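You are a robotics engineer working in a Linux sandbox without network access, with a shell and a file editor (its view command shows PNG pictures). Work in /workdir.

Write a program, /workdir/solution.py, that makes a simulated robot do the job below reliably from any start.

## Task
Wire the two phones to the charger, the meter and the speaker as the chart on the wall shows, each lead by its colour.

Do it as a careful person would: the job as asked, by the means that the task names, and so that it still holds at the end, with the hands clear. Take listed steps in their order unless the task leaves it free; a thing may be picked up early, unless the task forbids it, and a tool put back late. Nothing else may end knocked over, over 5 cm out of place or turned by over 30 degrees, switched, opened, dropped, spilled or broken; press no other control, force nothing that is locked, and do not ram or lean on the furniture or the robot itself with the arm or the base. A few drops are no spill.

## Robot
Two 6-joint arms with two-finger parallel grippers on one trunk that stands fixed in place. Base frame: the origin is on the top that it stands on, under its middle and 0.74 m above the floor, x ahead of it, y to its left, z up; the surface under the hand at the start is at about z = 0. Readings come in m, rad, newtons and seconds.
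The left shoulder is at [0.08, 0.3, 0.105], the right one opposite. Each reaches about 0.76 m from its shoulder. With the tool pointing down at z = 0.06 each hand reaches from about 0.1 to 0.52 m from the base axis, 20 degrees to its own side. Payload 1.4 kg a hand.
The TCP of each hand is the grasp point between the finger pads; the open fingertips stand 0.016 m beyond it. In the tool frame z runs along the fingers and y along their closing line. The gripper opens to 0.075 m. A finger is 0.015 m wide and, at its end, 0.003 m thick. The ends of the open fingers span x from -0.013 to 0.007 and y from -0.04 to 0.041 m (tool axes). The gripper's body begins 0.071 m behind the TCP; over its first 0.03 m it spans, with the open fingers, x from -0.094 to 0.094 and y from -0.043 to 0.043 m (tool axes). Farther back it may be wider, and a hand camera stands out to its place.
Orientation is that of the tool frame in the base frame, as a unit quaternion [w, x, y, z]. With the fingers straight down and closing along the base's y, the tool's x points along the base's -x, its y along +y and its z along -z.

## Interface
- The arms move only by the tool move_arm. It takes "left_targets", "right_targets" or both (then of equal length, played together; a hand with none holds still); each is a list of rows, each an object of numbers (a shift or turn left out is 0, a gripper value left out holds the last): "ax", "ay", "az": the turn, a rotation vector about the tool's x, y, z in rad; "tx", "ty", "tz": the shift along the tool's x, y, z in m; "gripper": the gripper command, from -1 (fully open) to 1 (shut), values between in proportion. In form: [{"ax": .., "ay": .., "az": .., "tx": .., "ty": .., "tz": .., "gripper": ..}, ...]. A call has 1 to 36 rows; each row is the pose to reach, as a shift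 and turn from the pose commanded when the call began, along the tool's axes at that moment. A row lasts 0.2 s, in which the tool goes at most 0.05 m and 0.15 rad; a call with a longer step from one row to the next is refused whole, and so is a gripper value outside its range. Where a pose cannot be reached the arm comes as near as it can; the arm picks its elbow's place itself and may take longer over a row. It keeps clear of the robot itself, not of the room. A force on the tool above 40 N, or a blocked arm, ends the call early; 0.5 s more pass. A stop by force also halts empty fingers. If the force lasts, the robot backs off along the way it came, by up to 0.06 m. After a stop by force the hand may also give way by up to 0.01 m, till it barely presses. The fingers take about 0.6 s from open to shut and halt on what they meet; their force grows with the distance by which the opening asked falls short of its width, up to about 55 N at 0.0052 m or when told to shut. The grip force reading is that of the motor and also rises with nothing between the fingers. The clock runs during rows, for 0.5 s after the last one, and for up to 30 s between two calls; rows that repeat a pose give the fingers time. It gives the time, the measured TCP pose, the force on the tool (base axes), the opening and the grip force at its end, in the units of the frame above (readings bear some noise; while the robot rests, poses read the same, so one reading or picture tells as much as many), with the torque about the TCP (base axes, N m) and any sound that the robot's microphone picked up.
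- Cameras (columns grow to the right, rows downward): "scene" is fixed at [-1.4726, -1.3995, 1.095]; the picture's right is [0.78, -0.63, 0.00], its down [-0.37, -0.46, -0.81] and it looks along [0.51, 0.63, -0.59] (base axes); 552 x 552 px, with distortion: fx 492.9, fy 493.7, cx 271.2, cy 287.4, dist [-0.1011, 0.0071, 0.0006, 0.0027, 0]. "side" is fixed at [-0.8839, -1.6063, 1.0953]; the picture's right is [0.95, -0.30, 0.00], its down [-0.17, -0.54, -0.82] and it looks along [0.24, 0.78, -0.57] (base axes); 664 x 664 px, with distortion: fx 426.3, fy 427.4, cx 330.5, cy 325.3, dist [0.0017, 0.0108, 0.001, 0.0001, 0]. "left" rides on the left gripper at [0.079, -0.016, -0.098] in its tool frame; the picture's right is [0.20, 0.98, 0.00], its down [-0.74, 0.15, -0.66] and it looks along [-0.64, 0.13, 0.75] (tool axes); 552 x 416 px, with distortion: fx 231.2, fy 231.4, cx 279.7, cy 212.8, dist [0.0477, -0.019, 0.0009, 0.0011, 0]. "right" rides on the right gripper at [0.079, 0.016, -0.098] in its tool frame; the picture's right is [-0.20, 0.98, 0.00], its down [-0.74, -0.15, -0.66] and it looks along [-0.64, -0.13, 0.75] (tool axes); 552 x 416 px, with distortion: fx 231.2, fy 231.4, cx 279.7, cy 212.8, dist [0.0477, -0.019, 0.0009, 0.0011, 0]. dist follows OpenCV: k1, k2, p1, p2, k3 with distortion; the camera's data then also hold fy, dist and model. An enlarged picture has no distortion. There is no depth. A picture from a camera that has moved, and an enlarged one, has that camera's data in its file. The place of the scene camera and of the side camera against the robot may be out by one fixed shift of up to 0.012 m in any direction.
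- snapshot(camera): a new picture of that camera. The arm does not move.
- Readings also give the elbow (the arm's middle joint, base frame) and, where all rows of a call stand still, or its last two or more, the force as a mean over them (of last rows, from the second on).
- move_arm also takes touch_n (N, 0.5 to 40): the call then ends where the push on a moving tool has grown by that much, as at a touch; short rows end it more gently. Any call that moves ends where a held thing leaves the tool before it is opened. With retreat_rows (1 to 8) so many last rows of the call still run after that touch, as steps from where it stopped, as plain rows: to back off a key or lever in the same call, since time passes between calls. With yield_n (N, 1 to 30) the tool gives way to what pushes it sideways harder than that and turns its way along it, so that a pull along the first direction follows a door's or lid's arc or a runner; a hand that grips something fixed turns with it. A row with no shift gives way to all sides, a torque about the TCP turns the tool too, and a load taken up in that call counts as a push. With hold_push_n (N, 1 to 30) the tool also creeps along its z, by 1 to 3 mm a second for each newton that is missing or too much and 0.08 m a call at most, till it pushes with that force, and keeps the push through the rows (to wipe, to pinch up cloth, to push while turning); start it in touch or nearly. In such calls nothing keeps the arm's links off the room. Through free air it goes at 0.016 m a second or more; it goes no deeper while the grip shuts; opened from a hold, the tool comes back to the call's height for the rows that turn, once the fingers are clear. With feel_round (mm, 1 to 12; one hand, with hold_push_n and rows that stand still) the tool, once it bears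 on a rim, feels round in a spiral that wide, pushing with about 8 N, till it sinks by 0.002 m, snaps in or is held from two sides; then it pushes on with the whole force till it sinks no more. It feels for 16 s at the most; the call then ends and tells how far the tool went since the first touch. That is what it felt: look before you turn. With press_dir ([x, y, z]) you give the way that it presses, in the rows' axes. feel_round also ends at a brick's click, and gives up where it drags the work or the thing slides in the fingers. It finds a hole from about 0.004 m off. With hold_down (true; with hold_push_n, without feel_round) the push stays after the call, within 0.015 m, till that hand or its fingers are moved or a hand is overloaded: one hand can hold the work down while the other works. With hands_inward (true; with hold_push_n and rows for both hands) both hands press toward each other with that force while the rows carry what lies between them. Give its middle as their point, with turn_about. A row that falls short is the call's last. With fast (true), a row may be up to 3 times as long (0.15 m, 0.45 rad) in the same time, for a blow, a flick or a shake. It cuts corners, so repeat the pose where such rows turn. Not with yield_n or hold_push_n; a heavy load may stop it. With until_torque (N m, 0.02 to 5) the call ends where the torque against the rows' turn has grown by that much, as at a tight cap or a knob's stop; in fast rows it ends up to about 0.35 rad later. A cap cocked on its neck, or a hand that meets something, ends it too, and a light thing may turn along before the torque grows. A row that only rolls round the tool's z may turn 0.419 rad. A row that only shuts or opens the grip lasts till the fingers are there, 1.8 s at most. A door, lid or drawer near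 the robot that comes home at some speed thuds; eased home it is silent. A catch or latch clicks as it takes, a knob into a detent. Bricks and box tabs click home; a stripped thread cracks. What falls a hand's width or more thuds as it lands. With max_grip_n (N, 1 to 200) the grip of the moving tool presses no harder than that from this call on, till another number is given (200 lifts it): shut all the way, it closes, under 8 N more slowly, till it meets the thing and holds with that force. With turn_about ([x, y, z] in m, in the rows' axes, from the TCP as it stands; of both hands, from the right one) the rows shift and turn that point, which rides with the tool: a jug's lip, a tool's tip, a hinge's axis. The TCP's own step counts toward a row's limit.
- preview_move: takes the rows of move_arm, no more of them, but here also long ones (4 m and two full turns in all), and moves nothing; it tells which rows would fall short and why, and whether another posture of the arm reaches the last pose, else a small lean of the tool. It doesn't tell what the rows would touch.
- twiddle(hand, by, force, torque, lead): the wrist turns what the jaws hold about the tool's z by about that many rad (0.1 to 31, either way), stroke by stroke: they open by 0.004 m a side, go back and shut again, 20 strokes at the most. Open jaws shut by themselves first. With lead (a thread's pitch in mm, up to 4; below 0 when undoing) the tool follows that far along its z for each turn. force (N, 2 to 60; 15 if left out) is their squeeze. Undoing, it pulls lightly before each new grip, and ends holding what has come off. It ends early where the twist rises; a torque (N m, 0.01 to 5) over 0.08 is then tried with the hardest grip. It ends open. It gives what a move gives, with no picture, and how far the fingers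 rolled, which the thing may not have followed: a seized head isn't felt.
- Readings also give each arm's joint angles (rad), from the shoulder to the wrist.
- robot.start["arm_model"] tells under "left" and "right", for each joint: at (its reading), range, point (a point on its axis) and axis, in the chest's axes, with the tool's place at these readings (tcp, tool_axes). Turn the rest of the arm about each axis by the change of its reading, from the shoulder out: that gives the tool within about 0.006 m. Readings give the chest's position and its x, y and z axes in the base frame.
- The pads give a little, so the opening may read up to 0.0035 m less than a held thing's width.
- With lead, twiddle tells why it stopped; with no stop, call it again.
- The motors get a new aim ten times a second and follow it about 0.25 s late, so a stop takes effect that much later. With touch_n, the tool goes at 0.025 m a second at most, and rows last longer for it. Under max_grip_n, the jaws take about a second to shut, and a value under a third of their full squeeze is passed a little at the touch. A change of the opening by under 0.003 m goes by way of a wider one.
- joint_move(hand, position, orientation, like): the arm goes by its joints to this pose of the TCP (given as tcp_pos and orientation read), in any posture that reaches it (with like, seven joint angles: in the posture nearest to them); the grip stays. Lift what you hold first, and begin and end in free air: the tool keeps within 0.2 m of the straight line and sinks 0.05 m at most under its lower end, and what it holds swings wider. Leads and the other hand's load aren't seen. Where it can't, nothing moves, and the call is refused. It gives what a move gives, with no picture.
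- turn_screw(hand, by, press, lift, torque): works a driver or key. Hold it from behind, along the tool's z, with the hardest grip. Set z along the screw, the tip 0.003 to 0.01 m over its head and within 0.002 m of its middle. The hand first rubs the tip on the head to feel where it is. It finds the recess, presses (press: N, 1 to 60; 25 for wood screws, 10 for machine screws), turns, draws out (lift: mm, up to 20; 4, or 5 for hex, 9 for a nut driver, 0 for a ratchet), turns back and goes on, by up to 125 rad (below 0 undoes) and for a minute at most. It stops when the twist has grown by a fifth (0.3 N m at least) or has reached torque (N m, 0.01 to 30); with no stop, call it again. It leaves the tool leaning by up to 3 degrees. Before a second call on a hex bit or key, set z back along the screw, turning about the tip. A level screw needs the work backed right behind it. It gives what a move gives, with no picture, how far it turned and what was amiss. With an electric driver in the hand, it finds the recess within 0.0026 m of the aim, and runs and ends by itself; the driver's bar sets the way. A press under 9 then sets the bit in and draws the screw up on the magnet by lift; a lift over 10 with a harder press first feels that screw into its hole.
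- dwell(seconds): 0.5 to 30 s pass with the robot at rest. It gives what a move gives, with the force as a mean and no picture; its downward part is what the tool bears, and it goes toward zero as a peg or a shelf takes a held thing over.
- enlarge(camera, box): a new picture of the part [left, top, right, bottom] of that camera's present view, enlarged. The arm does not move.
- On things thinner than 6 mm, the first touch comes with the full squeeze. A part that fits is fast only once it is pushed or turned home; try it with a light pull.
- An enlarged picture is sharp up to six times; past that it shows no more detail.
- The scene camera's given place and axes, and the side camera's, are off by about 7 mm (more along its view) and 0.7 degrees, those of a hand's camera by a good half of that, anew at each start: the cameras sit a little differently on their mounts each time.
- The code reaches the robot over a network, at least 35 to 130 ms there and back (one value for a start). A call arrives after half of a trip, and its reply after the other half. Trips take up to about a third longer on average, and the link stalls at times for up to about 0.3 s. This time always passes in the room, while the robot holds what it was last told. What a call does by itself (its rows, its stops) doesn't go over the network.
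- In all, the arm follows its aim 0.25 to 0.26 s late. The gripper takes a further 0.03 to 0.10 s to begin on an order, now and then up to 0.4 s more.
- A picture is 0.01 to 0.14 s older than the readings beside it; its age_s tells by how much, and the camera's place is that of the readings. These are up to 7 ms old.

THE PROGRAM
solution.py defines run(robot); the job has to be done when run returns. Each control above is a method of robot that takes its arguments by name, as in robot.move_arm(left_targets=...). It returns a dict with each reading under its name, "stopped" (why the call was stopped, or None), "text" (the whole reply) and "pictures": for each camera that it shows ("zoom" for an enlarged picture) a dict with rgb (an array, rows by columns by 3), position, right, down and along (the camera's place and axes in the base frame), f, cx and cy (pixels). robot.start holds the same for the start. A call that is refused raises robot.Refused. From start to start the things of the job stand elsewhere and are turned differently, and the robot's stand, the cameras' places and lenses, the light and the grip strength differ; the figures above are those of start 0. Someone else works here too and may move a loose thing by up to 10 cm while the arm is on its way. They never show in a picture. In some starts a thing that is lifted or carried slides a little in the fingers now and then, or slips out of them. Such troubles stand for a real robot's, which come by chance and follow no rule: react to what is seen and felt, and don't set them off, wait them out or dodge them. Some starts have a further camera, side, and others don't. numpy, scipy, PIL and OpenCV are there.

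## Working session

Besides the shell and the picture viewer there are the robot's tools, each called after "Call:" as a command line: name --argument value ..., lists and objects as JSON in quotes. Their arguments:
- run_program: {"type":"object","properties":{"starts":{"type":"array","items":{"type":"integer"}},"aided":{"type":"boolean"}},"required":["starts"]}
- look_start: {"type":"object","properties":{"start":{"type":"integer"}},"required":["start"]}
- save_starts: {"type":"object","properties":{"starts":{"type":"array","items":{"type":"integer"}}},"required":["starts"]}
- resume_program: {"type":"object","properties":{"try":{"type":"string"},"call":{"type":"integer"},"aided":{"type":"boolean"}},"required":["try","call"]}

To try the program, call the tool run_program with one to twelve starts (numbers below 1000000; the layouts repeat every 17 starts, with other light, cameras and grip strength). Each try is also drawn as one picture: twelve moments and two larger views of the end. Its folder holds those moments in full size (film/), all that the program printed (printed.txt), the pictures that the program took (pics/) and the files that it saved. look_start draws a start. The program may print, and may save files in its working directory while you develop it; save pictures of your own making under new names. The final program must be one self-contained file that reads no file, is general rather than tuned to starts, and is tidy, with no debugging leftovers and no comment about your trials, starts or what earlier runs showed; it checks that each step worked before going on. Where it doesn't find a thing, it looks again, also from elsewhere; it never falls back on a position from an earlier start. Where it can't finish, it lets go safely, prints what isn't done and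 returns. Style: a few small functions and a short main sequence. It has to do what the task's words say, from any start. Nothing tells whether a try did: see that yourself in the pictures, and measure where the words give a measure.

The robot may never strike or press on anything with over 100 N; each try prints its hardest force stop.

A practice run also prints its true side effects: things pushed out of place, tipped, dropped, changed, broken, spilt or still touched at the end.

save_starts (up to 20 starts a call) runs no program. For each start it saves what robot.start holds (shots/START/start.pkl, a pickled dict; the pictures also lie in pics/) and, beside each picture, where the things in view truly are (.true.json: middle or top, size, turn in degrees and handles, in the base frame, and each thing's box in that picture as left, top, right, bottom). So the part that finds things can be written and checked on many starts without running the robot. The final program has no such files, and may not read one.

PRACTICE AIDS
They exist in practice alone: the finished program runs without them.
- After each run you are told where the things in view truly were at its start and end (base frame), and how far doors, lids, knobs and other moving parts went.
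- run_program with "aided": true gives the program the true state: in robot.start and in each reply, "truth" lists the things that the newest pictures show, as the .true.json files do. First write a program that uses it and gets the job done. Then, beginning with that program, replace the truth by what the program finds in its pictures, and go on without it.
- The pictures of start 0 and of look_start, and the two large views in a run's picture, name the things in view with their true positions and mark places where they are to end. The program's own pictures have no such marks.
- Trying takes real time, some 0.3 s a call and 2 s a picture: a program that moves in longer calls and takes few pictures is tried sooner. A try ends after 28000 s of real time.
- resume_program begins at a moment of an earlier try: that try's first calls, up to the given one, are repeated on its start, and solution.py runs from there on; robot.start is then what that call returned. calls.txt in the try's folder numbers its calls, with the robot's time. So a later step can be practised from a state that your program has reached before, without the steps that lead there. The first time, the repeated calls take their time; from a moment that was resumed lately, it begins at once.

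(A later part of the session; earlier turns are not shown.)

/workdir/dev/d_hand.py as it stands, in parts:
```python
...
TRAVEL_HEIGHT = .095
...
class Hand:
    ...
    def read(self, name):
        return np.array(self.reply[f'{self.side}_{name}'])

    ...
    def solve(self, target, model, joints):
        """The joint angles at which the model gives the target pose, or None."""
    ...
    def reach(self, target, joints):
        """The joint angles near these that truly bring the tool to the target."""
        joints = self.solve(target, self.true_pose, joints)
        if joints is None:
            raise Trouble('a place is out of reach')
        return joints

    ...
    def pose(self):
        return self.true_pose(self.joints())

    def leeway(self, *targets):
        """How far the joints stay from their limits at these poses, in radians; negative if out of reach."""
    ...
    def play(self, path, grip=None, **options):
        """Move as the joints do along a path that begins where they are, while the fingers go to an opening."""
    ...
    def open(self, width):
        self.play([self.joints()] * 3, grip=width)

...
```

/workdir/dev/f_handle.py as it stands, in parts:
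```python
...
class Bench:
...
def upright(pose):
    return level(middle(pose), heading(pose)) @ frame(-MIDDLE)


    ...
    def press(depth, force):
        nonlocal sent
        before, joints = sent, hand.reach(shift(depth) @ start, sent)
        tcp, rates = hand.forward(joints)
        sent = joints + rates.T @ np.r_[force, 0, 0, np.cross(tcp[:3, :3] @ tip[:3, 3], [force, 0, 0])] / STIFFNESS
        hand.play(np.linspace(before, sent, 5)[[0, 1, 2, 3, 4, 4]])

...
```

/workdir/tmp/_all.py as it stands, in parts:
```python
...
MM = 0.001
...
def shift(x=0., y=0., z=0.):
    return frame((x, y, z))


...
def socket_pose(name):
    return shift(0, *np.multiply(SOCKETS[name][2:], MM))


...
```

```bash
cd /workdir && cat dev/d_hand.py dev/e_find.py
```

```text
# ---------------------------------------------------------------- a hand and its camera

FULL_WIDTH = 75 * MM
FINGERTIP = np.array([7, 1.1, 16]) * MM  # the corner nearest the camera, from the finger's inner face
# cuts through a finger: z, least and most x, least and most y from its inner face
FINGER = [grid((xa, xb), (ya, yb), [z]) * MM for z, xa, xb, ya, yb in (
    (16, -6, 7, 0, 2.3), (-11.5, -31, 7.6, .5, 7), (-38, -52, 8, 2, 17.5), (-70, -60, 10, 3, 32))]
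PALM = grid((-20, 30), (-45, 45), (-66, -90)) * MM
JOINT_SLACK = .025  # a turn that takes up a joint's friction and play
WHOLE_VIEW = [20, 30, 540, 416]
TRAVEL_HEIGHT = .095
ROW_KEYS, LONGEST_ROW = ('tx', 'ty', 'tz', 'ax', 'ay', 'az'), (.046, .138)


def camera_pose(shot):
    return frame(shot['position'], Rotation.from_matrix(np.c_[shot['right'], shot['down'], shot['along']]).as_matrix())


class Hand:
    """One arm. Its readings are off, so a Kalman filter learns their errors from pictures of the shelf.

    The errors are six joint offsets, six joint sags, the tool's mounting and the shelf's place.
    """

    def __init__(self, robot, side):
        self.robot, self.side, self.reply = robot, side, robot.start
        self.outward = 1 if side == 'left' else -1
        model, joints = robot.start['arm_model'][side], [0, 1, 3, 4, 5, 6]
        chest = np.array(robot.start['chest position'])
        self.zero, self.limits = np.array(model['at'])[joints], np.array(model['range'])[joints]
        self.points, self.axes = np.array(model['point'])[joints] + chest, unit(np.array(model['axis'])[joints])
        self.tip = frame(model['tcp'] + chest, Rotation.from_matrix(np.transpose(model['tool_axes'])).as_matrix())
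        self.lens = robot.start['pictures'][side]
        self.eye = inv(self.reading()) @ camera_pose(self.lens)
        self.gains = balance(self.lens['rgb'], None)
        self.errors = np.r_[np.zeros(18), .44, .1, 0]
        self.doubt = np.diag(np.r_[.05, [.03] * 5, [.1] * 6, [.004] * 3, [.01] * 3, .04, .09, .002] ** 2)
        self.learnt_at, self.shut, self.heard = np.eye(4), False, ''

    def read(self, name):
        return np.array(self.reply[f'{self.side}_{name}'])

    def reading(self):
        return frame(self.read('tcp_pos'), Rotation.from_quat(np.roll(self.read('orientation'), -1)).as_matrix())

    def forward(self, joints):
        """The tool's pose at these joint angles, and its Jacobian."""
        pose, axes, points = np.eye(4), [], []
        for axis, point, angle in zip(self.axes, self.points, joints - self.zero):
            axes.append(pose[:3, :3] @ axis)
            points.append(carry(pose, point))
            turn = rot(axis * angle)
            pose = pose @ frame(point - turn @ point, turn)
        pose = pose @ self.tip
        return pose, np.hstack([np.cross(axes, pose[:3, 3] - points), axes]).T

    def true_pose(self, joints, errors=None):
        errors = self.errors if errors is None else errors
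        pose, rates = self.forward(joints)
        load = rates[2] + np.cross(rates[3:].T, -.1 * pose[:3, 2])[:, 2]
        return frame(-errors[18:]) @ self.forward(joints + errors[:6] + errors[6:12] * load)[0] @ nudge(errors[12:18])

    def solve(self, target, model, joints):
        """The joint angles at which the model gives the target pose, or None."""
        for _ in range(40):
            pose = model(joints)
            miss = (gap(pose, target).reshape(2, 3) @ pose[:3, :3].T).ravel()
            if norm(miss) < 5e-5:
                return joints
            rates = self.forward(joints)[1]
            step = np.linalg.solve(rates.T @ rates + 1e-5 * np.eye(6), rates.T @ miss)
            joints = joints + step * min(1, .4 / np.abs(step).max())
        return None

    def reach(self, target, joints):
        """The joint angles near these that truly bring the tool to the target."""
        joints = self.solve(target, self.true_pose, joints)
        if joints is None:
            raise Trouble('a place is out of reach')
        return joints

    def joints(self):
        rough = self.read('joint angles')[[0, 1, 3, 4, 5, 6]]
        exact = self.solve(self.reading(), lambda joints: self.forward(joints)[0], rough)
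        return rough if exact is None else exact

    def pose(self):
        return self.true_pose(self.joints())

    def leeway(self, *targets):
        """How far the joints stay from their limits at these poses, in radians; negative if out of reach."""
        least = 1.
        for target in targets:
            joints = self.solve(target, self.true_pose, self.zero)
            if joints is None:
                return -1.
            least = min(least, *(joints - self.limits[:, 0]), *(self.limits[:, 1] - joints))
        return least

    def unsureness(self):
        """The pose's rates of change with the errors, and its covariance, in the tool's axes."""
        joints = self.joints()
        pose = self.true_pose(joints)
        rates = np.transpose([gap(pose, self.true_pose(joints, self.errors + step)) / MM for step in np.eye(21) * MM])
        return rates, rates @ self.doubt @ rates.T + spread(1.2, .25)

    def learn(self, measured, covariance):
        """Update the errors from a measured pose of the tool, unless it is much like the last one."""
        if norm(gap(self.learnt_at, measured) * [1, 1, 1, .1, .1, .1]) < 15 * MM:
            return
        before = self.errors
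        for _ in range(2):
            rates, expected = self.unsureness()
            gain = self.doubt @ rates.T @ inv(expected + 4 * covariance)
            self.errors = before + gain @ (gap(self.pose(), measured) + rates @ (self.errors - before))
        self.doubt, self.learnt_at = self.doubt - gain @ rates @ self.doubt, measured

    def play(self, path, grip=None, **options):
        """Move as the joints do along a path that begins where they are, while the fingers go to an opening."""
        poses = [self.forward(path[0])[0]]
        for a, b in zip(path, path[1:]):
            count = 1 + int(max(norm(gap(poses[-1], self.forward(b)[0]).reshape(2, 3), axis=1) / LONGEST_ROW))
            poses += [self.forward(joints)[0] for joints in np.linspace(a, b, count + 1)[1:]]
        for i in range(0, len(poses) - 1, 36):
            rows = [dict(zip(ROW_KEYS, gap(poses[i], pose).tolist())) for pose in poses[i + 1:i + 37]]
            if grip is not None:
                rows[0]['gripper'], self.shut = float(1 - 2 * grip / FULL_WIDTH), not grip
            self.reply = self.robot.move_arm(**{f'{self.side}_targets': rows}, **options)
            self.heard += self.reply.get('heard') or ''
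            if self.reply['stopped']:
                raise Trouble(self.reply['stopped'])

    def open(self, width):
        self.play([self.joints()] * 3, grip=width)

    def close(self, force):
        self.play([self.joints()] * 3, grip=0, max_grip_n=force)

    def holds(self):
        return self.shut and self.read('width') > 4 * MM

    def go(self, *targets, stride=35 * MM, grip=None):
        """Move through these poses on straight lines, turning about the vertical the way that the wrist can."""
        path, here = [self.joints()], self.pose()
        for target in targets:
            yaws = np.array([heading(here), heading(target)])
            a, b = (level((0, 0, 0), -yaw) @ frame(axes=pose[:3, :3]) for yaw, pose in zip(yaws, (here, target)))
            way, lean = target[:3, 3] - here[:3, 3], gap(a, b)
            count = int(max(norm(way) / stride, (norm(lean) + np.ptp(yaws)) / (3.7 * stride))) + 1
            for t in np.arange(1, count + 1) / count:
                waypoint = level(here[:3, 3] + t * way, yaws @ [1 - t, t]) @ a @ nudge(t * lean)
                path.append(self.reach(waypoint, path[-1]))
            here = target
        self.play([path[0], *np.clip(path[1:] + path[-1:], *(self.limits + [.02, -.02]).T)], grip)

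    def travel(self, *targets, **options):
        """Go up, over to the first pose, down to it and on through the others."""
        high = [shift(z=TRAVEL_HEIGHT - pose[2, 3]) @ pose for pose in (self.pose(), targets[0])
                if pose[2, 3] < TRAVEL_HEIGHT - .01]
        self.go(*high, *targets, **options)

    def park(self):
        self.travel(tool(np.array([.27, .42 * self.outward, .17]) - self.errors[18:], 0, 25 * DEG))

    def glide(self, step, run_up):
        """Move by a small step, but arrive along run_up, so that every joint's friction acts as last time."""
        joints, pose = self.joints(), self.pose() @ nudge(step)
        end, start = self.reach(pose, joints), self.reach(frame(-run_up) @ pose, joints)
        way = np.copysign(np.maximum(np.abs(end - start), JOINT_SLACK), end - start)
        self.play([joints, *(end - t * way for t in (1, 1, .7, .45, .25, .1, 0, 0))])

    def look(self, point=None, size=None):
        """A picture of the whole view, or one enlarged to show so many metres round a point."""
        pose, box = self.pose(), WHOLE_VIEW
        if point is not None:
            x, y, z = carry(inv(pose @ self.eye), point)
            half = np.clip(self.lens['f'] * size / z / 2, 46, 260) * np.array([1, .755])
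            centre = np.array([self.lens['cx'], self.lens['cy']]) + self.lens['f'] * np.array([x, y]) / z
            centre = np.clip(centre, half, [552, 416] - half)
            box = np.rint(np.r_[centre - half, centre + half]).astype(int).tolist()
        reply = self.robot.enlarge(camera=self.side, box=box)
        shot = reply['pictures']['zoom']
        self.heard += reply.get('heard') or ''
        self.gains = balance(shot['rgb'], self.gains)
        return self.hide_fingers(Picture(shot, pose @ self.eye, self.gains))

    def hide_fingers(self, picture, sides=(-1, 1)):
        pose = picture.pose @ inv(self.eye)
        picture.free[:] = 1
        picture.cover(carry(pose, PALM), MM)
        for side in sides:
            for cuts in zip(FINGER, FINGER[1:]):
                picture.cover(carry(pose, (np.vstack(cuts) + [0, self.read('width') / 2, 0]) * [1, side, 1]), .7 * MM)
        return picture

    def calibrate_eye(self):
        """Place the camera by where it sees the open fingertips, dark against the wall."""
        picture = self.look(carry(self.pose(), FINGERTIP * [1, 0, 1]), .12)
        bright, view, lhs, rhs = picture.hsv[..., 2], inv(self.eye), [], []
        dark = (bright < (np.percentile(bright, 3) + np.median(bright)) / 2).astype(np.uint8)
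        for side in (-1, 1):
            point = carry(view, (FINGERTIP + [0, self.read('width') / 2, 0]) * [1, side, 1])
            (x, y), r = picture.project(point).astype(int), int(16 * MM * picture.f / point[2])
            left, top = max(x - r, 0), max(y - r, 0)
            labels = cv2.connectedComponents(dark[top:y + 2 * r, left:x + r])[1]
            if not labels[-1].any():
                raise Trouble('a fingertip is not to be seen')
            rows, columns = np.nonzero(labels == np.bincount(labels[-1][labels[-1] > 0]).argmax())
            end = rows <= rows.min() + .6 * MM * picture.f / point[2]
            seen = np.array([columns[end].mean() + left, rows.min() + top - .5])
            across = np.c_[np.eye(2), (picture.centre - seen) / picture.f]
            lhs.append(across @ view[:3, :3])
            rhs.append(across @ point)
        correction = frame(np.linalg.lstsq(np.vstack(lhs), np.concatenate(rhs), rcond=None)[0])
        if norm(correction[:3, 3]) > 20 * MM:
            raise Trouble('the fingertips are not where they should be')
        self.eye = correction @ self.eye


# ---------------------------------------------------------------- finding things

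LEAD_COLOURS = ('black', 'blue', 'orange', 'purple', 'red')
# maps with a point for each millimetre
TABLE = np.dstack(np.broadcast_arrays(np.c_[-450:-5], np.r_[-420:450], 4)) * MM
WALL = np.dstack(np.broadcast_arrays(200, np.r_[300:-350:-1], np.c_[80:350])) * MM
Plug = namedtuple('Plug', 'colour kind size pose')  # size is the body's width and height as it lies


def in_axes(covariance, pose):
    """A covariance given in a pose's axes, in those of its parent frame."""
    turn = np.kron(np.eye(2), pose[:3, :3])
    turn[:3, 3:] = np.cross(np.eye(3), pose[:3, 3]) @ pose[:3, :3]
    return turn @ covariance @ turn.T


def guess_shelf(picture, covariance):
    """The shelf's rough pose, by its colours."""
    mean, wide, marks = np.zeros(6), covariance, shelf_spots()
    for blur, count in zip(np.geomspace(6, 1, 10), [6000] + [800] * 9):
        steps = RNG.multivariate_normal(mean, wide, count)
        poses = np.array([nudge(step) for step in steps])
        score = 150 * picture.match(marks, poses, blur * picture.f / 250) - .3 * dot(steps @ inv(covariance), steps)
        best = steps[np.argsort(-score)[:60]]
        wide = .75 * (best - mean).T @ (best - mean) / len(best) + .15 * wide
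        mean = best.mean(0)
    return nudge(mean)


def see_shelf(hand, picture):
    """Fit the shelf, learn the arm's errors from it and correct the picture's pose; tells if it worked."""
    pose = hand.pose()
    covariance = in_axes(hand.unsureness()[1], pose)
    for attempt in range(3):
        start = guess_shelf(picture, covariance) if attempt or np.trace(hand.doubt[18:, 18:]) > 9e-3 else None
        shelf, unsure, share = fit(SHELF, [picture], np.eye(4), 4 * covariance, (8, 5, 3, 2, 1), start)
        say('  shelf', attempt, round(share, 2), len(SHELF.outline(picture, shelf)[0]), fmt(gap(pose, inv(shelf) @ pose)))  #D
        if share > .55:
            picture.pose = inv(shelf) @ picture.pose
            hand.learn(inv(shelf) @ pose, in_axes(unsure, inv(pose) @ shelf))
            return True
    show('noshelf', picture, (SHELF, np.eye(4)))  #D
    return False


def chart_colours(picture):
    """The colours of the chart's lines from left to right, where all ten run side by side; or None."""
    rgb = peek(picture.rgb * picture.free[..., None], picture.pixels(WALL))
    hsv = cv2.cvtColor(rgb, cv2.COLOR_RGB2HSV)
    ink = (rgb.min(2) > 0) & (rgb.min(2) < .55 * np.percentile(rgb.min(2), 90))
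    like = np.dstack([ink * .1] + [likeness(hsv * [1, 1, 0], TINT[colour]) for colour in LEAD_COLOURS[1:]])
    votes = Counter()
    for marks, row in zip(ink, like):
        runs = np.split(row, np.flatnonzero(np.diff(marks, prepend=False)))[1::2]
        lines = tuple(LEAD_COLOURS[run.mean(0).argmax()] for run in runs if 1 < len(run) < 15)
        votes[lines] += sorted(lines) == sorted(2 * LEAD_COLOURS)
    lines, count = votes.most_common(1)[0]
    say('chart', lines, count)  #D
    return lines if count > 5 else None


def spot_plugs(picture, colour):
    """Places that look like a plug of this colour lying on the table, best first, as (score, pose)."""
    like = peek(likeness(picture.hsv, TINT[colour]) * picture.free, picture.pixels(TABLE))
    thick = cv2.blur(like, (7, 7)) * (cv2.blur(like, (35, 35)) < .6)
    seeds = TABLE[::2, ::2][thick[::2, ::2] > max(.6, np.sort(thick, axis=None)[-2400])]
    if not len(seeds):
        return []
    turns = np.array([level((0, 0, 0), yaw) for yaw in np.arange(-180, 180, 10) * DEG])
    poses = np.tile(turns, (len(seeds), 1, 1))
    poses[:, :3, 3] = np.repeat(seeds, len(turns), 0)
    scores, found = picture.match(plug_spots(colour), poses, .5), []
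    while scores.max() > .5 and len(found) < 4:
        best = poses[scores.argmax()]
        found.append((scores.max(), best @ shift(BODY / 2)))
        near = np.abs(carry(inv(best), poses[:, :3, 3]))
        scores[(near[:, 0] < 24 * MM) & (near[:, 1] < 10 * MM)] = 0
    return found


def examine(picture, colour, kinds, near):
    """The plug that lies near a point, of whichever of these kinds, flat or on its edge; or None."""
    guesses = [pose for _, pose in spot_plugs(picture, colour) if norm(middle(pose) - near) < 25 * MM]
    sizes = {size: kind for kind in kinds for size in (PLUGS[kind][:2], PLUGS[kind][1::-1])}
    best, least = None, .6
    for guess, size in product(guesses[:1], sizes):
        prior = level([*guess[:2, 3], size[1] / 2 * MM], heading(guess))
        pose, _, share = fit(plug_shape(size, colour), [picture], prior, spread((4, 4, 2), (4, 3, 10), MIDDLE),
                             (5, 3, 2, 1))
        say('  examine', colour, size, fmt(pose), round(share, 2))  #D
        if share > least:
            best, least = Plug(colour, sizes[size], size, pose), share
    show('examine', picture, *([(plug_shape(best.size, colour), best.pose)] if best else []))  #D
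    return best
```

```bash
cd /workdir && cat dev/f_handle.py
```

```text
# ---------------------------------------------------------------- the bench

SEARCH_PLACES = grid((-.11, -.24), np.linspace(-.33, .33, 6), [0])


class Bench:
    """Both hands, of which one works while the other is parked, and what is known of the table."""

    def __init__(self, robot):
        self.hands = [Hand(robot, 'right'), Hand(robot, 'left')]
        self.hand = None
        self.seated = set()  # the sockets that have their plug
        self.places = {}  # for each socket, where its plug was last
        self.clutter = np.full(TABLE.shape[:2], .05, np.float32)  # 0 where the table was last seen bare, else up to 1

    def use(self, hand):
        if self.hand not in (None, hand):
            self.hand.park()
        self.hand = hand
        return hand

    def seated_boxes(self):
        return [carry(socket_pose(name), plug_box(PLUGS[SOCKETS[name][1]])) for name in self.seated]

    def locate(self, point=None, size=None, tip=None):
        """A picture whose pose is put right by the shelf in it, and whether that worked."""
        picture = self.hand.look(point, size)
        for box in self.seated_boxes():
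            picture.cover(grid(*box.T), 2 * MM)
        if tip is not None:
            picture.cover(carry(self.hand.pose() @ tip, grid((-.05, 0), (-.008, .008), (-.006, .006))), MM)
        return picture, see_shelf(self.hand, picture)

    def look_over(self, place):
        """A picture from above of the table round a place, or None if no hand can take it."""
        hands = sorted(self.hands, key=lambda hand: hand is not self.hand)
        for yaw, hand, tilt in product((0, 35, -35, 70, -70), hands, (12, 22, 0, -10)):
            pose = tool((0, 0, 0), yaw * DEG, tilt * DEG)
            sight = carry(pose, [-.36, 0, 1])
            pose = frame([*place[:2], 0] + .23 * sight / sight[2]) @ pose @ frame(-hand.eye[:3, 3])
            if hand.leeway(pose) > .08 and pose[0, 3] + hand.errors[18] > .17:
                self.use(hand).travel(pose)
                picture = self.locate()[0]
                pixels = picture.pixels(TABLE)
                seen = peek(picture.free, pixels) > .99
                self.clutter[seen] = 1 - peek(likeness(picture.hsv, TINT['green']), pixels)[seen]
                show('over', picture)  #D
                return picture
        return None


def calibrate(bench, hand):
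    """Learn where the hand's camera, the arm and the shelf truly are."""
    if bench.hand:
        hand.errors[18:], hand.doubt[18:, 18:] = bench.hand.errors[18:], np.eye(3) * .012 ** 2
    side, here = bench.use(hand).outward, hand.pose()[:3, 3]
    hand.go(tool(here + [-.04, -.03 * side, .1], 0, 40 * DEG), tool(here + [-.04, -.08 * side, .2], 0, 80 * DEG))
    hand.calibrate_eye()
    hand.go(tool(here + [-.08, -.2 * side, .06], 0, 35 * DEG))
    seen = bench.locate()[1]
    for x, y, z, yaw, tilt in ((-.1, .03, .12, 0, 30), (-.06, .15, .08, 15, 40), (-.13, .07, .08, -25, 45),
                               (-.15, .09, .14, 20, 20), (-.06, .03, .075, 0, 35)):
        hand.go(tool((x, side * y - hand.errors[19], z if seen else z + .06), side * yaw * DEG, tilt * DEG))
        seen += bench.locate()[1]
    say(hand.side, 'eye', hand.eye[:3, 3] * 1000, 'shelf', hand.errors[18:] * 1000, seen)  #D
    if seen < 2:
        raise Trouble('the shelf is not to be seen')


def find_plugs(bench, colour, sockets):
    """Search the table, from where they were last, for the loose plugs that go to these sockets."""
    kinds, found = [SOCKETS[name][1] for name in sockets], []
    starts = [bench.places.get(name, socket_pose(name)[:3, 3] - [.11, 0, 0]) for name in sockets]
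    for place in [*starts, *sorted(SEARCH_PLACES, key=lambda place: norm(place - starts[0]))]:
        picture = bench.look_over(place)
        for score, guess in spot_plugs(picture, colour) if picture else ():
            say(' spot', colour, round(float(score), 2), fmt(guess))  #D
            if all(norm(middle(guess) - middle(plug.pose)) > 12 * MM for plug in found):
                close = bench.hand.look(middle(guess), .1)
                close.pose = picture.pose
                found += filter(None, [examine(close, colour, kinds, middle(guess))])
            for plugs in permutations(sorted(found, key=lambda plug: -plug.pose[1, 3]), len(kinds)):
                if [plug.kind for plug in plugs] == kinds:
                    bench.places.update(zip(sockets, (middle(plug.pose) for plug in plugs)))
                    return dict(zip(sockets, plugs))
    raise Trouble(f'a {colour} plug is not to be seen')


# ---------------------------------------------------------------- gripping a plug

TILT = 40 * DEG  # at this tilt the fingers' far edges stay clear of a device's face
GRIP_ROOM = 14 * MM
Grasp = namedtuple('Grasp', 'hand tilt turn')


def grasp_pose(size, tilt=TILT, turn=0.):
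    """The tool's pose in the frame of a level plug, with its fingertips just above the plug's underside."""
    return level(MIDDLE, turn) @ tool([-5.5 * MM, 0, (.7 - size[1] / 2) * MM], 0, tilt) @ frame(-FINGERTIP * [1, 0, 1])


def upright(pose):
    return level(middle(pose), heading(pose)) @ frame(-MIDDLE)


def on_edge(plug):
    return plug.size[0] < plug.size[1]


def clearance(bench, pose, width):
    """How far the gripper stays from the shelf, the devices, the seated plugs and the things beside the shelf."""
    finger = np.vstack([np.linspace(a, b, 6).reshape(-1, 3) for a, b in zip(FINGER, FINGER[1:])]) + [0, width / 2, 0]
    body = grid(np.linspace(-94, 94, 9), (-45, 0, 45), (-71, -100)) * MM
    points = carry(pose, np.vstack([finger, finger * [1, -1, 1], body]))[:, None]
    boxes = np.array([*SHELF.solids, *bench.seated_boxes(), [[-.3, -1, -1], [1, SHELF_ENDS[0] * MM - .065, .025]]])
    return np.maximum(boxes[:, 0] - points, points - boxes[:, 1]).max(2).min()


def possible_grasps(bench, plug):
    """The ways to grip a plug that are within reach and clear, or else the least cramped one."""
    room = {}
    for turn, tilt, hand in product((0, np.pi), (TILT, 22 * DEG, 5 * DEG)[on_edge(plug):], bench.hands):
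        pose = upright(plug.pose) @ grasp_pose(plug.size, tilt, turn)
        if hand.leeway(pose, shift(z=.06) @ pose) > .05:
            room[Grasp(hand, tilt, turn)] = clearance(bench, pose, plug.size[0] * MM + GRIP_ROOM)
    if not room:
        raise Trouble(f'a {plug.colour} plug is out of reach')
    return [grasp for grasp in room if room[grasp] >= min(3 * MM, max(room.values()))]


def pick(bench, plug, grasp):
    """Look at the plug from close above and grip it; tells whether the grip is a full one.

    The fingers close gently, and if they meet a cable beside the plug they try again above it or farther on.
    """
    hand, shape = bench.use(grasp.hand), plug_shape(plug.size, plug.colour)
    opening = plug.size[0] * MM + GRIP_ROOM
    above = [shift(z=.06) @ upright(plug.pose) @ grasp_pose(plug.size, min(tilt * DEG, grasp.tilt), grasp.turn)
             for tilt in (15, 25, 40)]
    hand.travel(max(above, key=lambda pose: hand.leeway(pose) > .05), grip=opening)
    picture = hand.look(middle(plug.pose), .07)
    pose, _, share = fit(shape, [picture], plug.pose, spread((4, 4, 2), (3, 2, 5), MIDDLE), (8, 5, 3, 1))
    say(' plug', fmt(pose), fmt(gap(plug.pose, pose)), round(share, 2)); show('plug', picture, (shape, pose))  #D
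    if share < .55:
        raise Trouble(f'a {plug.colour} plug is no longer where it was')
    for x, z in np.array([(0, 0), (0, 4.5), (7, 0), (7, 4.5)]) * MM:
        grip = upright(pose) @ shift(x, 0, z) @ grasp_pose(plug.size, grasp.tilt, grasp.turn)
        hand.go(shift(z=.02) @ grip)
        hand.go(grip, stride=7 * MM)
        say(' miss', fmt(gap(hand.pose(), grip)))  #D
        hand.close(10)
        say(' width', hand.read('width') * 1000, plug.size, hand.read('gripper_force')); show('shut', hand.look(middle(pose), .07))  #D
        if -2.5 < hand.read('width') / MM - plug.size[0] < 1:
            hand.close(20 if z else 200)
            say(' firm', hand.read('width') * 1000, hand.read('gripper_force'))  #D
            return not x + z
        hand.open(opening)
    raise Trouble(f'the fingers do not close on a {plug.colour} plug alone')


def let_go(hand):
    hand.open(min(hand.read('width') + 9 * MM, FULL_WIDTH))
    hand.go(shift(z=.05) @ hand.pose() @ shift(z=-.015))


def put_down(bench, plug, grasp, costs):
    """Lay the held plug on the cheapest bare spot within reach; gives that spot. One on its edge is tipped over."""
    hand, tip_over = grasp.hand, on_edge(plug) * RNG.choice((-1, 1)) * 40 * DEG
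    grip = frame(axes=rot([tip_over, 0, 0])) @ grasp_pose(plug.size, grasp.tilt, grasp.turn)
    costs = costs + 1.5 * cv2.blur(bench.clutter, (41, 55))[::10, ::10].ravel()
    yaws = np.arange(-3, 4) * 40 * DEG
    for spot, yaw in zip(*np.unravel_index(np.argsort(costs[:, None] + .15 * np.abs(yaws), None)[:900],
                                           (len(SPOTS), len(yaws)))):
        pose = level([*SPOTS[spot, :2], (plug.size[1] / 2 + 1.5) * MM], yaws[yaw]) @ frame(-MIDDLE) @ grip
        if hand.leeway(pose, shift(z=.06) @ pose) > .08:
            say('PUT', SPOTS[spot] * 1000, round(yaws[yaw] / DEG), round(float(costs[spot]), 3))  #D
            hand.travel(shift(z=.02) @ pose, stride=25 * MM)
            hand.go(pose, stride=8 * MM)
            let_go(hand)
            return SPOTS[spot]
    raise Trouble(f'there is no room for a {plug.colour} plug')


# ---------------------------------------------------------------- plugging in

STIFFNESS = np.array([80, 80, 80, 10, 10, 10])  # of the joints, in N m per radian
STAND_OFF = 3 * MM


def see_held(hand, plug):
    """Measure the plug's pose in the fingers."""
    prior, shape = hand.pose() @ inv(grasp_pose(plug.size)), plug_shape(plug.size, plug.colour)
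    picture = hand.look(middle(prior), .045)
    if plug.colour != 'black':
        hand.hide_fingers(picture, [-hand.outward])
    pose, _, share = fit(shape, [picture], prior, spread((3.5, 1.2, 2), (1, 3, .7), MIDDLE), (5, 3, 2, 1, 1))
    x, _, z, _, pitch, _ = gap(prior @ frame(MIDDLE), pose @ frame(MIDDLE))
    say(' held', fmt(gap(prior, pose)), round(share, 2)); show('held', picture, (shape, pose))  #D
    if share < .55 or abs(x) > 6 * MM or z < -4 * MM or abs(pitch) > 6 * DEG:
        raise Trouble(f'a {plug.colour} plug has shifted in the fingers')
    return inv(hand.pose()) @ pose


def see_tip(bench, tip, seat):
    """The pose of the held plug's tip in the frame of its socket."""
    picture, seen = bench.locate(seat[:3, 3], .22, tip)
    if not seen:
        raise Trouble('a socket is not to be seen')
    return inv(seat) @ picture.pose @ inv(bench.hand.eye) @ tip


def aim(bench, tip, seat, goal):
    """Bring the tip to a pose in front of its socket; gives the pose that it came to."""
    pose = see_tip(bench, tip, seat)
    for allowed in np.array([.6, .7, .8, .9, 1.1]) * MM:
        bench.hand.glide(gap(pose @ inv(tip), goal @ inv(tip)), np.array([.02, 0, 0]))
        pose = see_tip(bench, tip, seat)
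        say(' aim', fmt(gap(goal, pose)))  #D
        if np.abs(gap(goal, pose)[1:3]).max() < allowed:
            break
    return pose


def push(bench, tip, seat, pose):
    """Push the plug with growing force till it snaps home; if it does not, draw it back. Tells if it is home.

    The joints are soft, so each is turned on by as much as the force will bend it back.
    """
    hand = bench.hand
    start, sent, hand.heard = shift(-pose[0, 3]) @ hand.pose(), hand.joints(), ''

    def press(depth, force):
        nonlocal sent
        before, joints = sent, hand.reach(shift(depth) @ start, sent)
        tcp, rates = hand.forward(joints)
        sent = joints + rates.T @ np.r_[force, 0, 0, np.cross(tcp[:3, :3] @ tip[:3, 3], [force, 0, 0])] / STIFFNESS
        hand.play(np.linspace(before, sent, 5)[[0, 1, 2, 3, 4, 4]])

    def depth_now():
        picture = bench.locate(seat[:3, 3], .22, tip)[0]
        say('  push', force, fmt(inv(seat) @ picture.pose @ inv(hand.eye) @ tip), hand.read('ft_force'), hand.heard)  #D
        return (picture.pose @ inv(hand.eye) @ tip)[0, 3]

    depth = 0
    for force in (0, 2, 4.5, 7, 10, 13, 16, 20):
        press(max(depth, 0) + 2 * MM, force)
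        depth = depth_now()
        if 'snap' in hand.heard:
            press(depth, 0)
            return True
        if force > 4 and depth < 2 * MM:
            break
    for force in (0, -4, -8, -12):
        press(-10 * MM, force)
        if depth_now() < -4 * MM:
            break
    press(-20 * MM, 0)
    return False


def plug_in(bench, plug, socket):
    """Measure the held plug against the plain front of the shelf, aim it and push it home."""
    hand, seat, to_tip = bench.hand, socket_pose(socket), shift(PLUGS[plug.kind][2] * MM)
    showing = shift(-.05, seat[1, 3], .022) @ grasp_pose(plug.size)
    hand.travel(showing, stride=25 * MM)
    for y, z in ((0, 0), (0, .8), (0, -.8)):
        tip = see_held(hand, plug) @ to_tip
        hand.go(seat @ shift(-.022) @ inv(tip), stride=15 * MM)
        if push(bench, tip, seat, aim(bench, tip, seat, shift(-STAND_OFF, y * MM, z * MM))):
            bench.seated.add(socket)
            bench.places[socket] = middle(seat)
            say('SEATED', socket)  #D
            return let_go(hand)
        hand.go(showing, stride=15 * MM)
    raise Trouble(f'a {plug.colour} plug does not go into {socket}')
```

```bash
cd /workdir && cat dev/g_job.py dev/hook.py dev/mk.sh; cat tmp/mock.py
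```

```text
# ---------------------------------------------------------------- the leads

SPOTS = TABLE[::10, ::10].reshape(-1, 3)
LOOP_DEPTH, LOOP_MARGIN = -.195, .025  # how far a connected lead's loop reaches, behind and beside its sockets
SPAN = .28  # plugs of one lead that are farther apart drag each other
MOST_MOVES, ROUNDS = 10, 1


class Lead:
    """A lead with its two sockets, left one first, and the leads that are connected before it."""

    def __init__(self, colour, sockets):
        self.colour, self.sockets, self.earlier = colour, sockets, []
        self.ys = [socket_pose(name)[1, 3] for name in sockets]

    def loose(self, bench):
        return [name for name in self.sockets if name not in bench.seated]

    def covers(self, places, margin=0.):
        """Whether its loop will lie over these places."""
        inside = np.abs(places[..., 1] - np.mean(self.ys)) < np.ptp(self.ys) / 2 + LOOP_MARGIN + margin
        return inside & (places[..., 0] > LOOP_DEPTH - margin)

    def allows(self, bench, socket, places):
        """Whether this end can go to these places without crossing or dragging the other end."""
        end = self.sockets.index(socket)
        apart = places - bench.places[self.sockets[1 - end]]
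        return (norm(apart, axis=-1) < SPAN) & (apart[..., 1] * (1 - 2 * end) > .03)

    def costs(self, bench, socket, wish):
        """For each spot on the table, how badly it suits this end when that should lie near wish."""
        outside = (SPOTS[:, 0] > -.08) | (SPOTS[:, 0] < -.27) | (SPOTS[:, 1] < -.32)
        covered = np.any([outside] + [lead.covers(SPOTS, 8 * MM) for lead in self.earlier], 0)
        return norm(SPOTS - wish, axis=1) + .3 * ~self.allows(bench, socket, SPOTS) + .5 * covered + outside


def read_chart(bench):
    """The leads that the chart on the wall shows."""
    for x, y in ((-.12, -.03), (-.06, -.03), (-.12, .04)):
        bench.hand.travel(tool((x, y, .23), 0, 80 * DEG))
        picture = bench.hand.look(np.array([.2, -.035, .2]), .52)
        show('chart', picture)  #D
        colours = chart_colours(picture)
        if colours:
            return [Lead(colour, [name for name, line in zip(SOCKETS, colours) if line == colour])
                    for colour in LEAD_COLOURS]
    raise Trouble('the chart cannot be read')


def put_in_order(bench, leads):
    """Leads that go to the right come first, and of two that go the same way, the one that ends farther on."""
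    pictures = [picture for y in (.19, -.02, -.23) if (picture := bench.look_over([-.13, y]))]
    ranks = {}
    for lead in leads:
        seen = [middle(pose) for picture in pictures for score, pose in spot_plugs(picture, lead.colour) if score > .7]
        say('survey', lead.colour, np.round(np.array(seen) * 1000).tolist())  #D
        if seen:
            bench.places.update(dict.fromkeys(lead.sockets, np.median(seen, 0)))
        else:
            find_plugs(bench, lead.colour, lead.sockets)
        goal = np.mean(lead.ys)
        ranks[lead] = (1, -goal) if goal > np.mean([bench.places[name][1] for name in lead.sockets]) else (0, goal)
    leads.sort(key=ranks.get)
    for i, lead in enumerate(leads):
        lead.earlier = leads[:i]
    say('ORDER', [lead.colour for lead in leads])  #D


def move_plug(bench, lead, socket, plug, wish, connect):
    """Pick up a plug. Plug it in if that is asked and the grip allows it, else lay it down near wish."""
    grasps, grip = possible_grasps(bench, plug), grasp_pose(plug.size)
    direct = {grasp: min(.25, grasp.hand.leeway(upright(plug.pose) @ grip, socket_pose(socket) @ grip))
              for grasp in grasps if connect and grasp.tilt == TILT and not grasp.turn}
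    connect, costs = max(direct.values(), default=0) > .08, lead.costs(bench, socket, wish)
    if connect:
        grasp = max(direct, key=lambda grasp: (direct[grasp], grasp.hand is bench.hand))
    else:
        goal = SPOTS[costs.argmin()]
        grasp = min(grasps, key=lambda grasp: (grasp.turn, -grasp.hand.outward * (goal[1] + grasp.hand.errors[19])))
        bench.look_over(goal)
    say('MOVE', lead.colour, socket, plug.size, fmt(plug.pose), connect, grasp.hand.side, round(grasp.tilt / DEG), round(grasp.turn), grasp.hand.reply['clock'])  #D
    try:
        if pick(bench, plug, grasp) and connect:
            plug_in(bench, plug, socket)
    finally:
        if grasp.hand.holds():
            bench.places[socket] = put_down(bench, plug, grasp, costs)


def clear_loop(bench, lead, later):
    """Move a plug of a later lead from where this lead's loop will lie; tells if there was one."""
    for other in later:
        if any(lead.covers(bench.places[name], .04) for name in other.loose(bench)):
            plugs = find_plugs(bench, other.colour, other.loose(bench))
            for name in sorted(plugs, key=lambda name: -abs(bench.places[name][1] - np.mean(lead.ys))):
                if lead.covers(bench.places[name]):
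                    move_plug(bench, other, name, plugs[name], bench.places[name], False)
                    return True
    return False


def advance(bench, lead):
    """Plug in one end of a lead or, where that would cross or drag the other end, bring one nearer."""
    plugs = find_plugs(bench, lead.colour, lead.loose(bench))
    wishes = {name: socket_pose(name)[:3, 3] * [0, 1, 0] - [.1, 0, 0] for name in plugs}
    ready = [name for name in plugs if lead.allows(bench, name, middle(socket_pose(name)))]
    name = max(ready or plugs, key=lambda name: (
        norm(bench.places[name] - wishes[name]) - lead.costs(bench, name, wishes[name]).min()))
    move_plug(bench, lead, name, plugs[name], wishes[name], name in ready)


def connect(bench, lead, later):
    """Make room for a lead and plug in both of its ends, trying again after a mishap."""
    clear = False
    for _ in range(MOST_MOVES):
        if not lead.loose(bench):
            return
        try:
            clear = clear or not clear_loop(bench, lead, later)
            if clear:
                advance(bench, lead)
        except (Trouble, bench.hand.robot.Refused) as trouble:
            print(f'Trying again: {trouble}')
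            let_go(bench.hand)


def inspect(bench, leads):
    """Look whether each plug is still in its socket."""
    colours = {name: lead.colour for lead in leads for name in lead.sockets}
    for y in (.135, -.04, -.205):
        picture = bench.look_over([-.06, y])
        for name in [name for name in bench.seated if picture and abs(socket_pose(name)[1, 3] - y) < .07]:
            body = spots(colours[name], 1, (-20, -15, -10), (-2, 2), [3]) * [MM, MM, MM, 1, 1]
            score = bench.hand.hide_fingers(picture).match(body, socket_pose(name)[None], .5)[0]
            say('inspect', name, round(float(score), 2))  #D
            if score < -.5:
                bench.seated.remove(name)


def run(robot):
    bench = Bench(robot)
    try:
        for hand in bench.hands:
            calibrate(bench, hand)
        leads = read_chart(bench)
        put_in_order(bench, leads)
        for _ in range(ROUNDS):
            for i, lead in enumerate(leads):
                connect(bench, lead, leads[i + 1:])
            inspect(bench, leads)
            if len(bench.seated) == len(SOCKETS):
                break
        bench.hand.park()
    except (Trouble, robot.Refused) as trouble:
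        print(f'Giving up: {trouble}')
    empty = [name for name in SOCKETS if name not in bench.seated]
    print(f'Not plugged in: {", ".join(empty)}' if empty else 'All five leads are plugged in.')

# ---- development hook
import pickle, time, os, traceback
np.set_printoptions(suppress=True, precision=2, linewidth=200)
class Rec:
    def __init__(s, robot, replay=None, upto=0):
        s.robot = robot; s.log = []; s.replay = []; s.Refused = getattr(robot, 'Refused', Exception)
        if replay:
            s.start, log = load_log(replay); s.replay = log[:upto]
        else: s.start = robot.start
    def __getattr__(s, name):
        def call(**k):
            if s.replay:
                n, k0, r = s.replay.pop(0); assert n == name, (n, name, len(s.log))
            else:
                if s.robot is None: raise SystemExit('log over')
                r = getattr(s.robot, name)(**k)
            s.log.append((name, k, r))
            for l in r['text'].split('\n'):
                if name != 'enlarge' and not l.startswith(('left_', 'right_', 'chest', 'clock', 'left joints', 'right joints')): print('  ![%d]' % len(s.log), l[:300])
            return r
        return call
    def dump(s):
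        log = []
        for n, k, r in s.log:
            r = dict(r); r.pop('text', None) if False else None
            if r.get('pictures'): r['pictures'] = {c: dict(p, rgb=cv2.imencode('.png', p['rgb'])[1]) for c, p in r['pictures'].items()}
            log.append((n, k, r))
        pickle.dump((s.start, log), open('log.pkl', 'wb'))
def load_log(path):
    start, log = pickle.load(open(path + '/log.pkl', 'rb'))
    for n, k, r in log:
        for p in (r.get('pictures') or {}).values(): p['rgb'] = cv2.imdecode(p['rgb'], 1)
    return start, log
def draw(picture, items, s=1.5):
    im = cv2.resize((np.clip(picture.rgb,0,1) ** .8 * 255 * (.7 + .3 * picture.free[..., None])).astype(np.uint8)[:, :, ::-1], None, fx=s, fy=s, interpolation=cv2.INTER_CUBIC)
    for shape, pose in items:
        for u in picture.project(shape.outline(picture, pose)[1]):
            cv2.circle(im, tuple(int(v) for v in np.clip((u + .5) * s * 16 - 8, -1e6, 1e6)), 16, (255, 255, 0), -1, cv2.LINE_AA, 4)
    return np.ascontiguousarray(np.rot90(im, 2))
def show(name, picture, *items):
    cv2.imwrite('d%03d_%s.jpg' % (len(REC.log), name), draw(picture, items))
def fmt(pose_or_step):
    v = gap(np.eye(4), pose_or_step) if np.ndim(pose_or_step) == 2 else pose_or_step
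    return '[%.1f %.1f %.1f | %.1f %.1f %.1f]' % (*(v[:3] / MM), *(v[3:] / DEG))
def say(*a): print('[%d]' % len(REC.log), *a)
_main = run
def run(robot):
    global REC
    REC = Rec(robot, *REPLAY)
    try: _main(REC)
    except Exception: traceback.print_exc(file=__import__('sys').stdout)
    finally:
        if robot is not None: REC.dump()
#!/bin/sh
# usage: mk.sh [extra.py ...]   builds the development solution.py (with hook)
cd /workdir; (cat dev/a_geom.py dev/b_vision.py dev/c_things.py dev/d_hand.py dev/e_find.py dev/f_handle.py dev/g_job.py; echo "REPLAY=()"; cat /dev/null "$@" dev/hook.py) > solution.py; python3 -c "import solution"
exec(open('/workdir/tmp/lib.py').read())
import json,glob
VERB=len(sys.argv)>1
def layout(s):
    things={}
    for f in glob.glob(f'shots/{s}/pics/*.true.json'):
        for t in json.load(open(f))['things']: things[(t['name'],tuple(t['centre']))]=t
    ref={'test speaker':(.035,.175),'charge meter':(.03,-.166),'pink phone':(.067,-.263),'bench charger':(.045,-.04)}
    o=[np.array(t['centre'][:2])-ref[t['name']] for t in things.values() if t['name'] in ref][0]
    P={}
    for c in LEAD_COLOURS:
        L=[t for t in things.values() if t['name']==c+' lead']
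        if L:
            k=np.array(L[0]['corners'])[:,:2]-o; k=k[np.argsort(k[:,0])]; d=unit(k[2:].mean(0)-k[:2].mean(0)); m=k[2:].mean(0)+.022*d
            n=np.array([-d[1],d[0]]); P[c]=[level([*(m+sg*.027*n),.005],np.arctan2(d[1],d[0]))@frame(-MIDDLE) for sg in (1,-1)]
        else:
            y={'blue':-.265,'orange':.08}[c]; P[c]=[level([-.12,y+sg*.027,.005]) for sg in (1,-1)]
    return o,P
COL=dict(zip(SOCKETS,('red','black','black','blue','red','blue','orange','orange','purple','purple')))
class Mock:
    Refused=KeyError
    def __init__(s,start): s.start=start; s.r=dict(start); s.t=0; s.calls=0; s.pics=0; s.lim=9
    def move_arm(s,max_grip_n=None,**k):
        (key,rows),=k.items(); side=key.split('_')[0]; h=H[side]; assert 1<=len(rows)<=36
        base=h.reading(); last=np.eye(4); q=h.joints()
        for r in rows:
            p=nudge(np.array([r[k] for k in ROW_KEYS])); g=gap(last,p); assert norm(g[:3])<.05 and norm(g[3:])<.15,g; last=p
            q=h.solve(base@p,lambda j:h.forward(j)[0],q); s.lim=min(s.lim,*(q-h.limits[:,0]),*(h.limits[:,1]-q))
            if 'gripper' in r: s.r[side+'_width']=(1-r['gripper'])/2*.075 or W['size'][0]*MM-.0005
        p=base@last; s.r=dict(s.r); s.r[side+'_tcp_pos']=p[:3,3]; s.r[side+'_orientation']=np.roll(Rotation.from_matrix(p[:3,:3]).as_quat(),1)
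        s.r[side+'_joint angles']=np.insert(q,2,0); s.t+=.2*len(rows)+.7; s.r['clock']=round(s.t); s.r['stopped']=None; s.calls+=1
        return s.r
class Pic:
    def __init__(s,pose): s.pose=pose; s.free=np.zeros((4,4),np.float32); s.hsv=np.zeros((4,4,3),np.float32)
    def cover(s,*a): pass
    def pixels(s,p): return p[...,:2]*0
    def match(s,*a): return [1]
def look(s,*a): R.pics+=1; return Pic(s.pose()@s.eye)
Hand.look=look; Hand.hide_fingers=lambda s,p,*a:p; Hand.calibrate_eye=lambda s:None
see_shelf=lambda h,p:True; show=lambda *a:None; chart_colours=lambda p:tuple(COL.values())
LOG=[]
def say(*a):
    if a[0] in('MOVE','PUT','ORDER'): LOG.append(a)
    if VERB and a[0] in('MOVE','PUT','ORDER','SEATED'): print(*a)
def spot_plugs(p,c): return [(1,W[n]) for n in SOCKETS if COL[n]==c and n not in B.seated]
def examine(p,c,kinds,near):
    n=min((n for n in SOCKETS if COL[n]==c),key=lambda n:norm(middle(W[n])-near)); k=SOCKETS[n][1]; return Plug(c,k,PLUGS[k][:2],W[n])
def fit(shape,pics,prior,*a): return prior,None,1.
_push=push
def push(bench,tip,seat,pose):
    def loc(*a):
        bench.hand.heard='snap' if np.random.rand()<.3 else ''; p=bench.hand.look(); p.pose=shift(.004)@p.pose; return p,True
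    bench.locate=loc; ok=_push(bench,tip,seat,pose); del bench.locate; return ok
_mp=move_plug
def move_plug(bench,lead,socket,plug,*a):
    W['size']=plug.size
    bench.clutter[:]=0
    for n in SOCKETS:
        if n not in bench.seated:
            a_,b_=[tuple(((carry(W[n],[x,0,0])[:2]-TABLE[0,0,:2])/MM).astype(int)[::-1].tolist()) for x in (.01,-.17)]
            cv2.line(bench.clutter,a_,b_,1,4); cv2.line(bench.clutter,a_,tuple(((carry(W[n],[-.03,0,0])[:2]-TABLE[0,0,:2])/MM).astype(int)[::-1].tolist()),1,12)
    _mp(bench,lead,socket,plug,*a); W[socket]=level(bench.places[socket])@frame(-MIDDLE)
_B=Bench.__init__
def init(s,robot):
    global H,B; _B(s,robot); H={h.side:h for h in s.hands}; B=s
    for h in s.hands: h.errors[18:20]=O
Bench.__init__=init
for s in map(int,sys.argv[1:] or range(17)):
    O,P=layout(s); W={}
    for c in P:
        for n,p in zip([n for n in SOCKETS if COL[n]==c],P[c]): W[n]=p
    R=Mock(pickle.load(open(f'shots/{s}/start.pkl','rb'))); LOG.clear(); t=time.time(); _main(R)
    print(s,'t',round(R.t),'calls',R.calls,'pics',R.pics,'lim %.2f'%R.lim,'cpu %.0f'%(time.time()-t),' '.join((a[1][:3]+('' if a[5] else '>')+a[6][0]) if a[0]=='MOVE' else '(%d,%d,%d)'%(a[1][0],a[1][1],a[2]) if a[0]=='PUT' else '' for a in LOG))
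```

```bash
cd /workdir && python3 - <<'E'
import re
def sub(f,a,b,n=1):
    s=open(f).read(); assert s.count(a)>=1,(f,a); open(f,'w').write(s.replace(a,b) if n==0 else s.replace(a,b,n))
sub('dev/d_hand.py','''class Hand:
''','''def aloft(pose):
    return shift(z=max(TRAVEL_HEIGHT - pose[2, 3], 0)) @ pose


class Hand:
''')
sub('dev/d_hand.py','''                path.append(self.reach(waypoint, path[-1]))
            here = target
        self.play([path[0], *np.clip(path[1:] + path[-1:], *(self.limits + [.02, -.02]).T)], grip)
''','''                joints = self.solve(waypoint, self.true_pose, path[-1])
                path += [] if joints is None else [joints]
            here = target
        path.append(self.reach(here, path[-1]))
        self.play([path[0], *np.clip(path[1:], *(self.limits + [.02, -.02]).T)], grip)
''')
sub('dev/d_hand.py','''        high = [shift(z=TRAVEL_HEIGHT - pose[2, 3]) @ pose for pose in (self.pose(), targets[0])
                if pose[2, 3] < TRAVEL_HEIGHT - .01]
''','''        high = [aloft(pose) for pose in (self.pose(), targets[0]) if pose[2, 3] < TRAVEL_HEIGHT - .01]
''')
sub('dev/f_handle.py','hand.leeway(pose, shift(z=.06) @ pose)','hand.leeway(pose, aloft(pose))',0)
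sub('dev/f_handle.py','''    direct''','''    direct''') if False else None
sub('dev/g_job.py','''min(.25, grasp.hand.leeway(upright(plug.pose) @ grip, socket_pose(socket) @ grip))''','''min(.25, grasp.hand.leeway(upright(plug.pose) @ grip, socket_pose(socket) @ grip, aloft(socket_pose(socket) @ grip)))''')
sub('dev/f_handle.py','''        press(max(depth, 0) + 2 * MM, force)''','''        press(np.clip(depth, 0, .014) + 2 * MM, force)''')
E
sh dev/mk.sh; timeout 500 python3 tmp/mock.py 13 0 4 7 12 2>&1 | tail -30
```

```text
7 t 444 calls 245 pics 170 lim 0.11 cpu 15  blu>r (-210,-260,0) purr purr red>l (-210,-170,0) oral oral blal blal red>l (-100,60,0) redl redl blu>l (-100,-40,0) blu>l (-210,-70,0) blul blul
ORDER ['purple', 'orange', 'black', 'red', 'blue']
MOVE purple pink phone USB (13, 8) [-136.6 -90.8 5.0 | 0.0 0.0 15.3] True right 40 0 51
SEATED pink phone USB
MOVE purple meter OUT (16, 9) [-150.9 -38.7 5.0 | 0.0 0.0 15.3] True right 40 0 74
SEATED meter OUT
MOVE orange meter IN (13, 8) [-136.8 60.0 5.0 | 0.0 0.0 -12.7] False left 40 0 111
PUT [-100. -150.    4.] 0 0.006
MOVE orange charger 2 (16, 9) [-124.9 112.7 5.0 | 0.0 0.0 -12.7] True left 40 0 129
SEATED charger 2
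MOVE orange meter IN (13, 8) [-87.0 -150.0 4.0 | 0.0 0.0 0.0] True left 40 0 157
SEATED meter IN
MOVE black white phone jack (10, 10) [-69.3 113.6 5.0 | 0.0 0.0 2.5] True left 40 0 184
SEATED white phone jack
MOVE black speaker AUX (10, 10) [-71.7 167.5 5.0 | 0.0 0.0 2.5] True left 40 0 233
SEATED speaker AUX
MOVE red speaker 5 V (11, 11) [-54.3 64.8 5.0 | 0.0 0.0 -13.2] True left 40 0 263
SEATED speaker 5 V
MOVE red charger 5 V (11, 11) [-66.6 12.2 5.0 | 0.0 0.0 -13.2] True left 40 0 297
SEATED charger 5 V
MOVE blue white phone USB (13, 8) [-188.1 -171.1 5.0 | 0.0 0.0 -13.8] False left 40 0 321
PUT [-100.  -40.    4.] 0 0.11
MOVE blue charger 1 (16, 9) [-200.9 -223.6 5.0 | 0.0 0.0 -13.8] False left 40 0 350
PUT [-210.  -70.    4.] 0 0.114
MOVE blue white phone USB (13, 8) [-87.0 -40.0 4.0 | 0.0 0.0 0.0] True left 40 0 367
SEATED white phone USB
MOVE blue charger 1 (16, 9) [-197.0 -70.0 4.0 | 0.0 0.0 0.0] True left 40 0 389
SEATED charger 1
All five leads are plugged in.
12 t 427 calls 236 pics 172 lim 0.09 cpu 14  purr purr ora>l (-100,-150,0) oral oral blal blal redl redl blu>l (-100,-40,0) blu>l (-210,-70,0) blul blul
```

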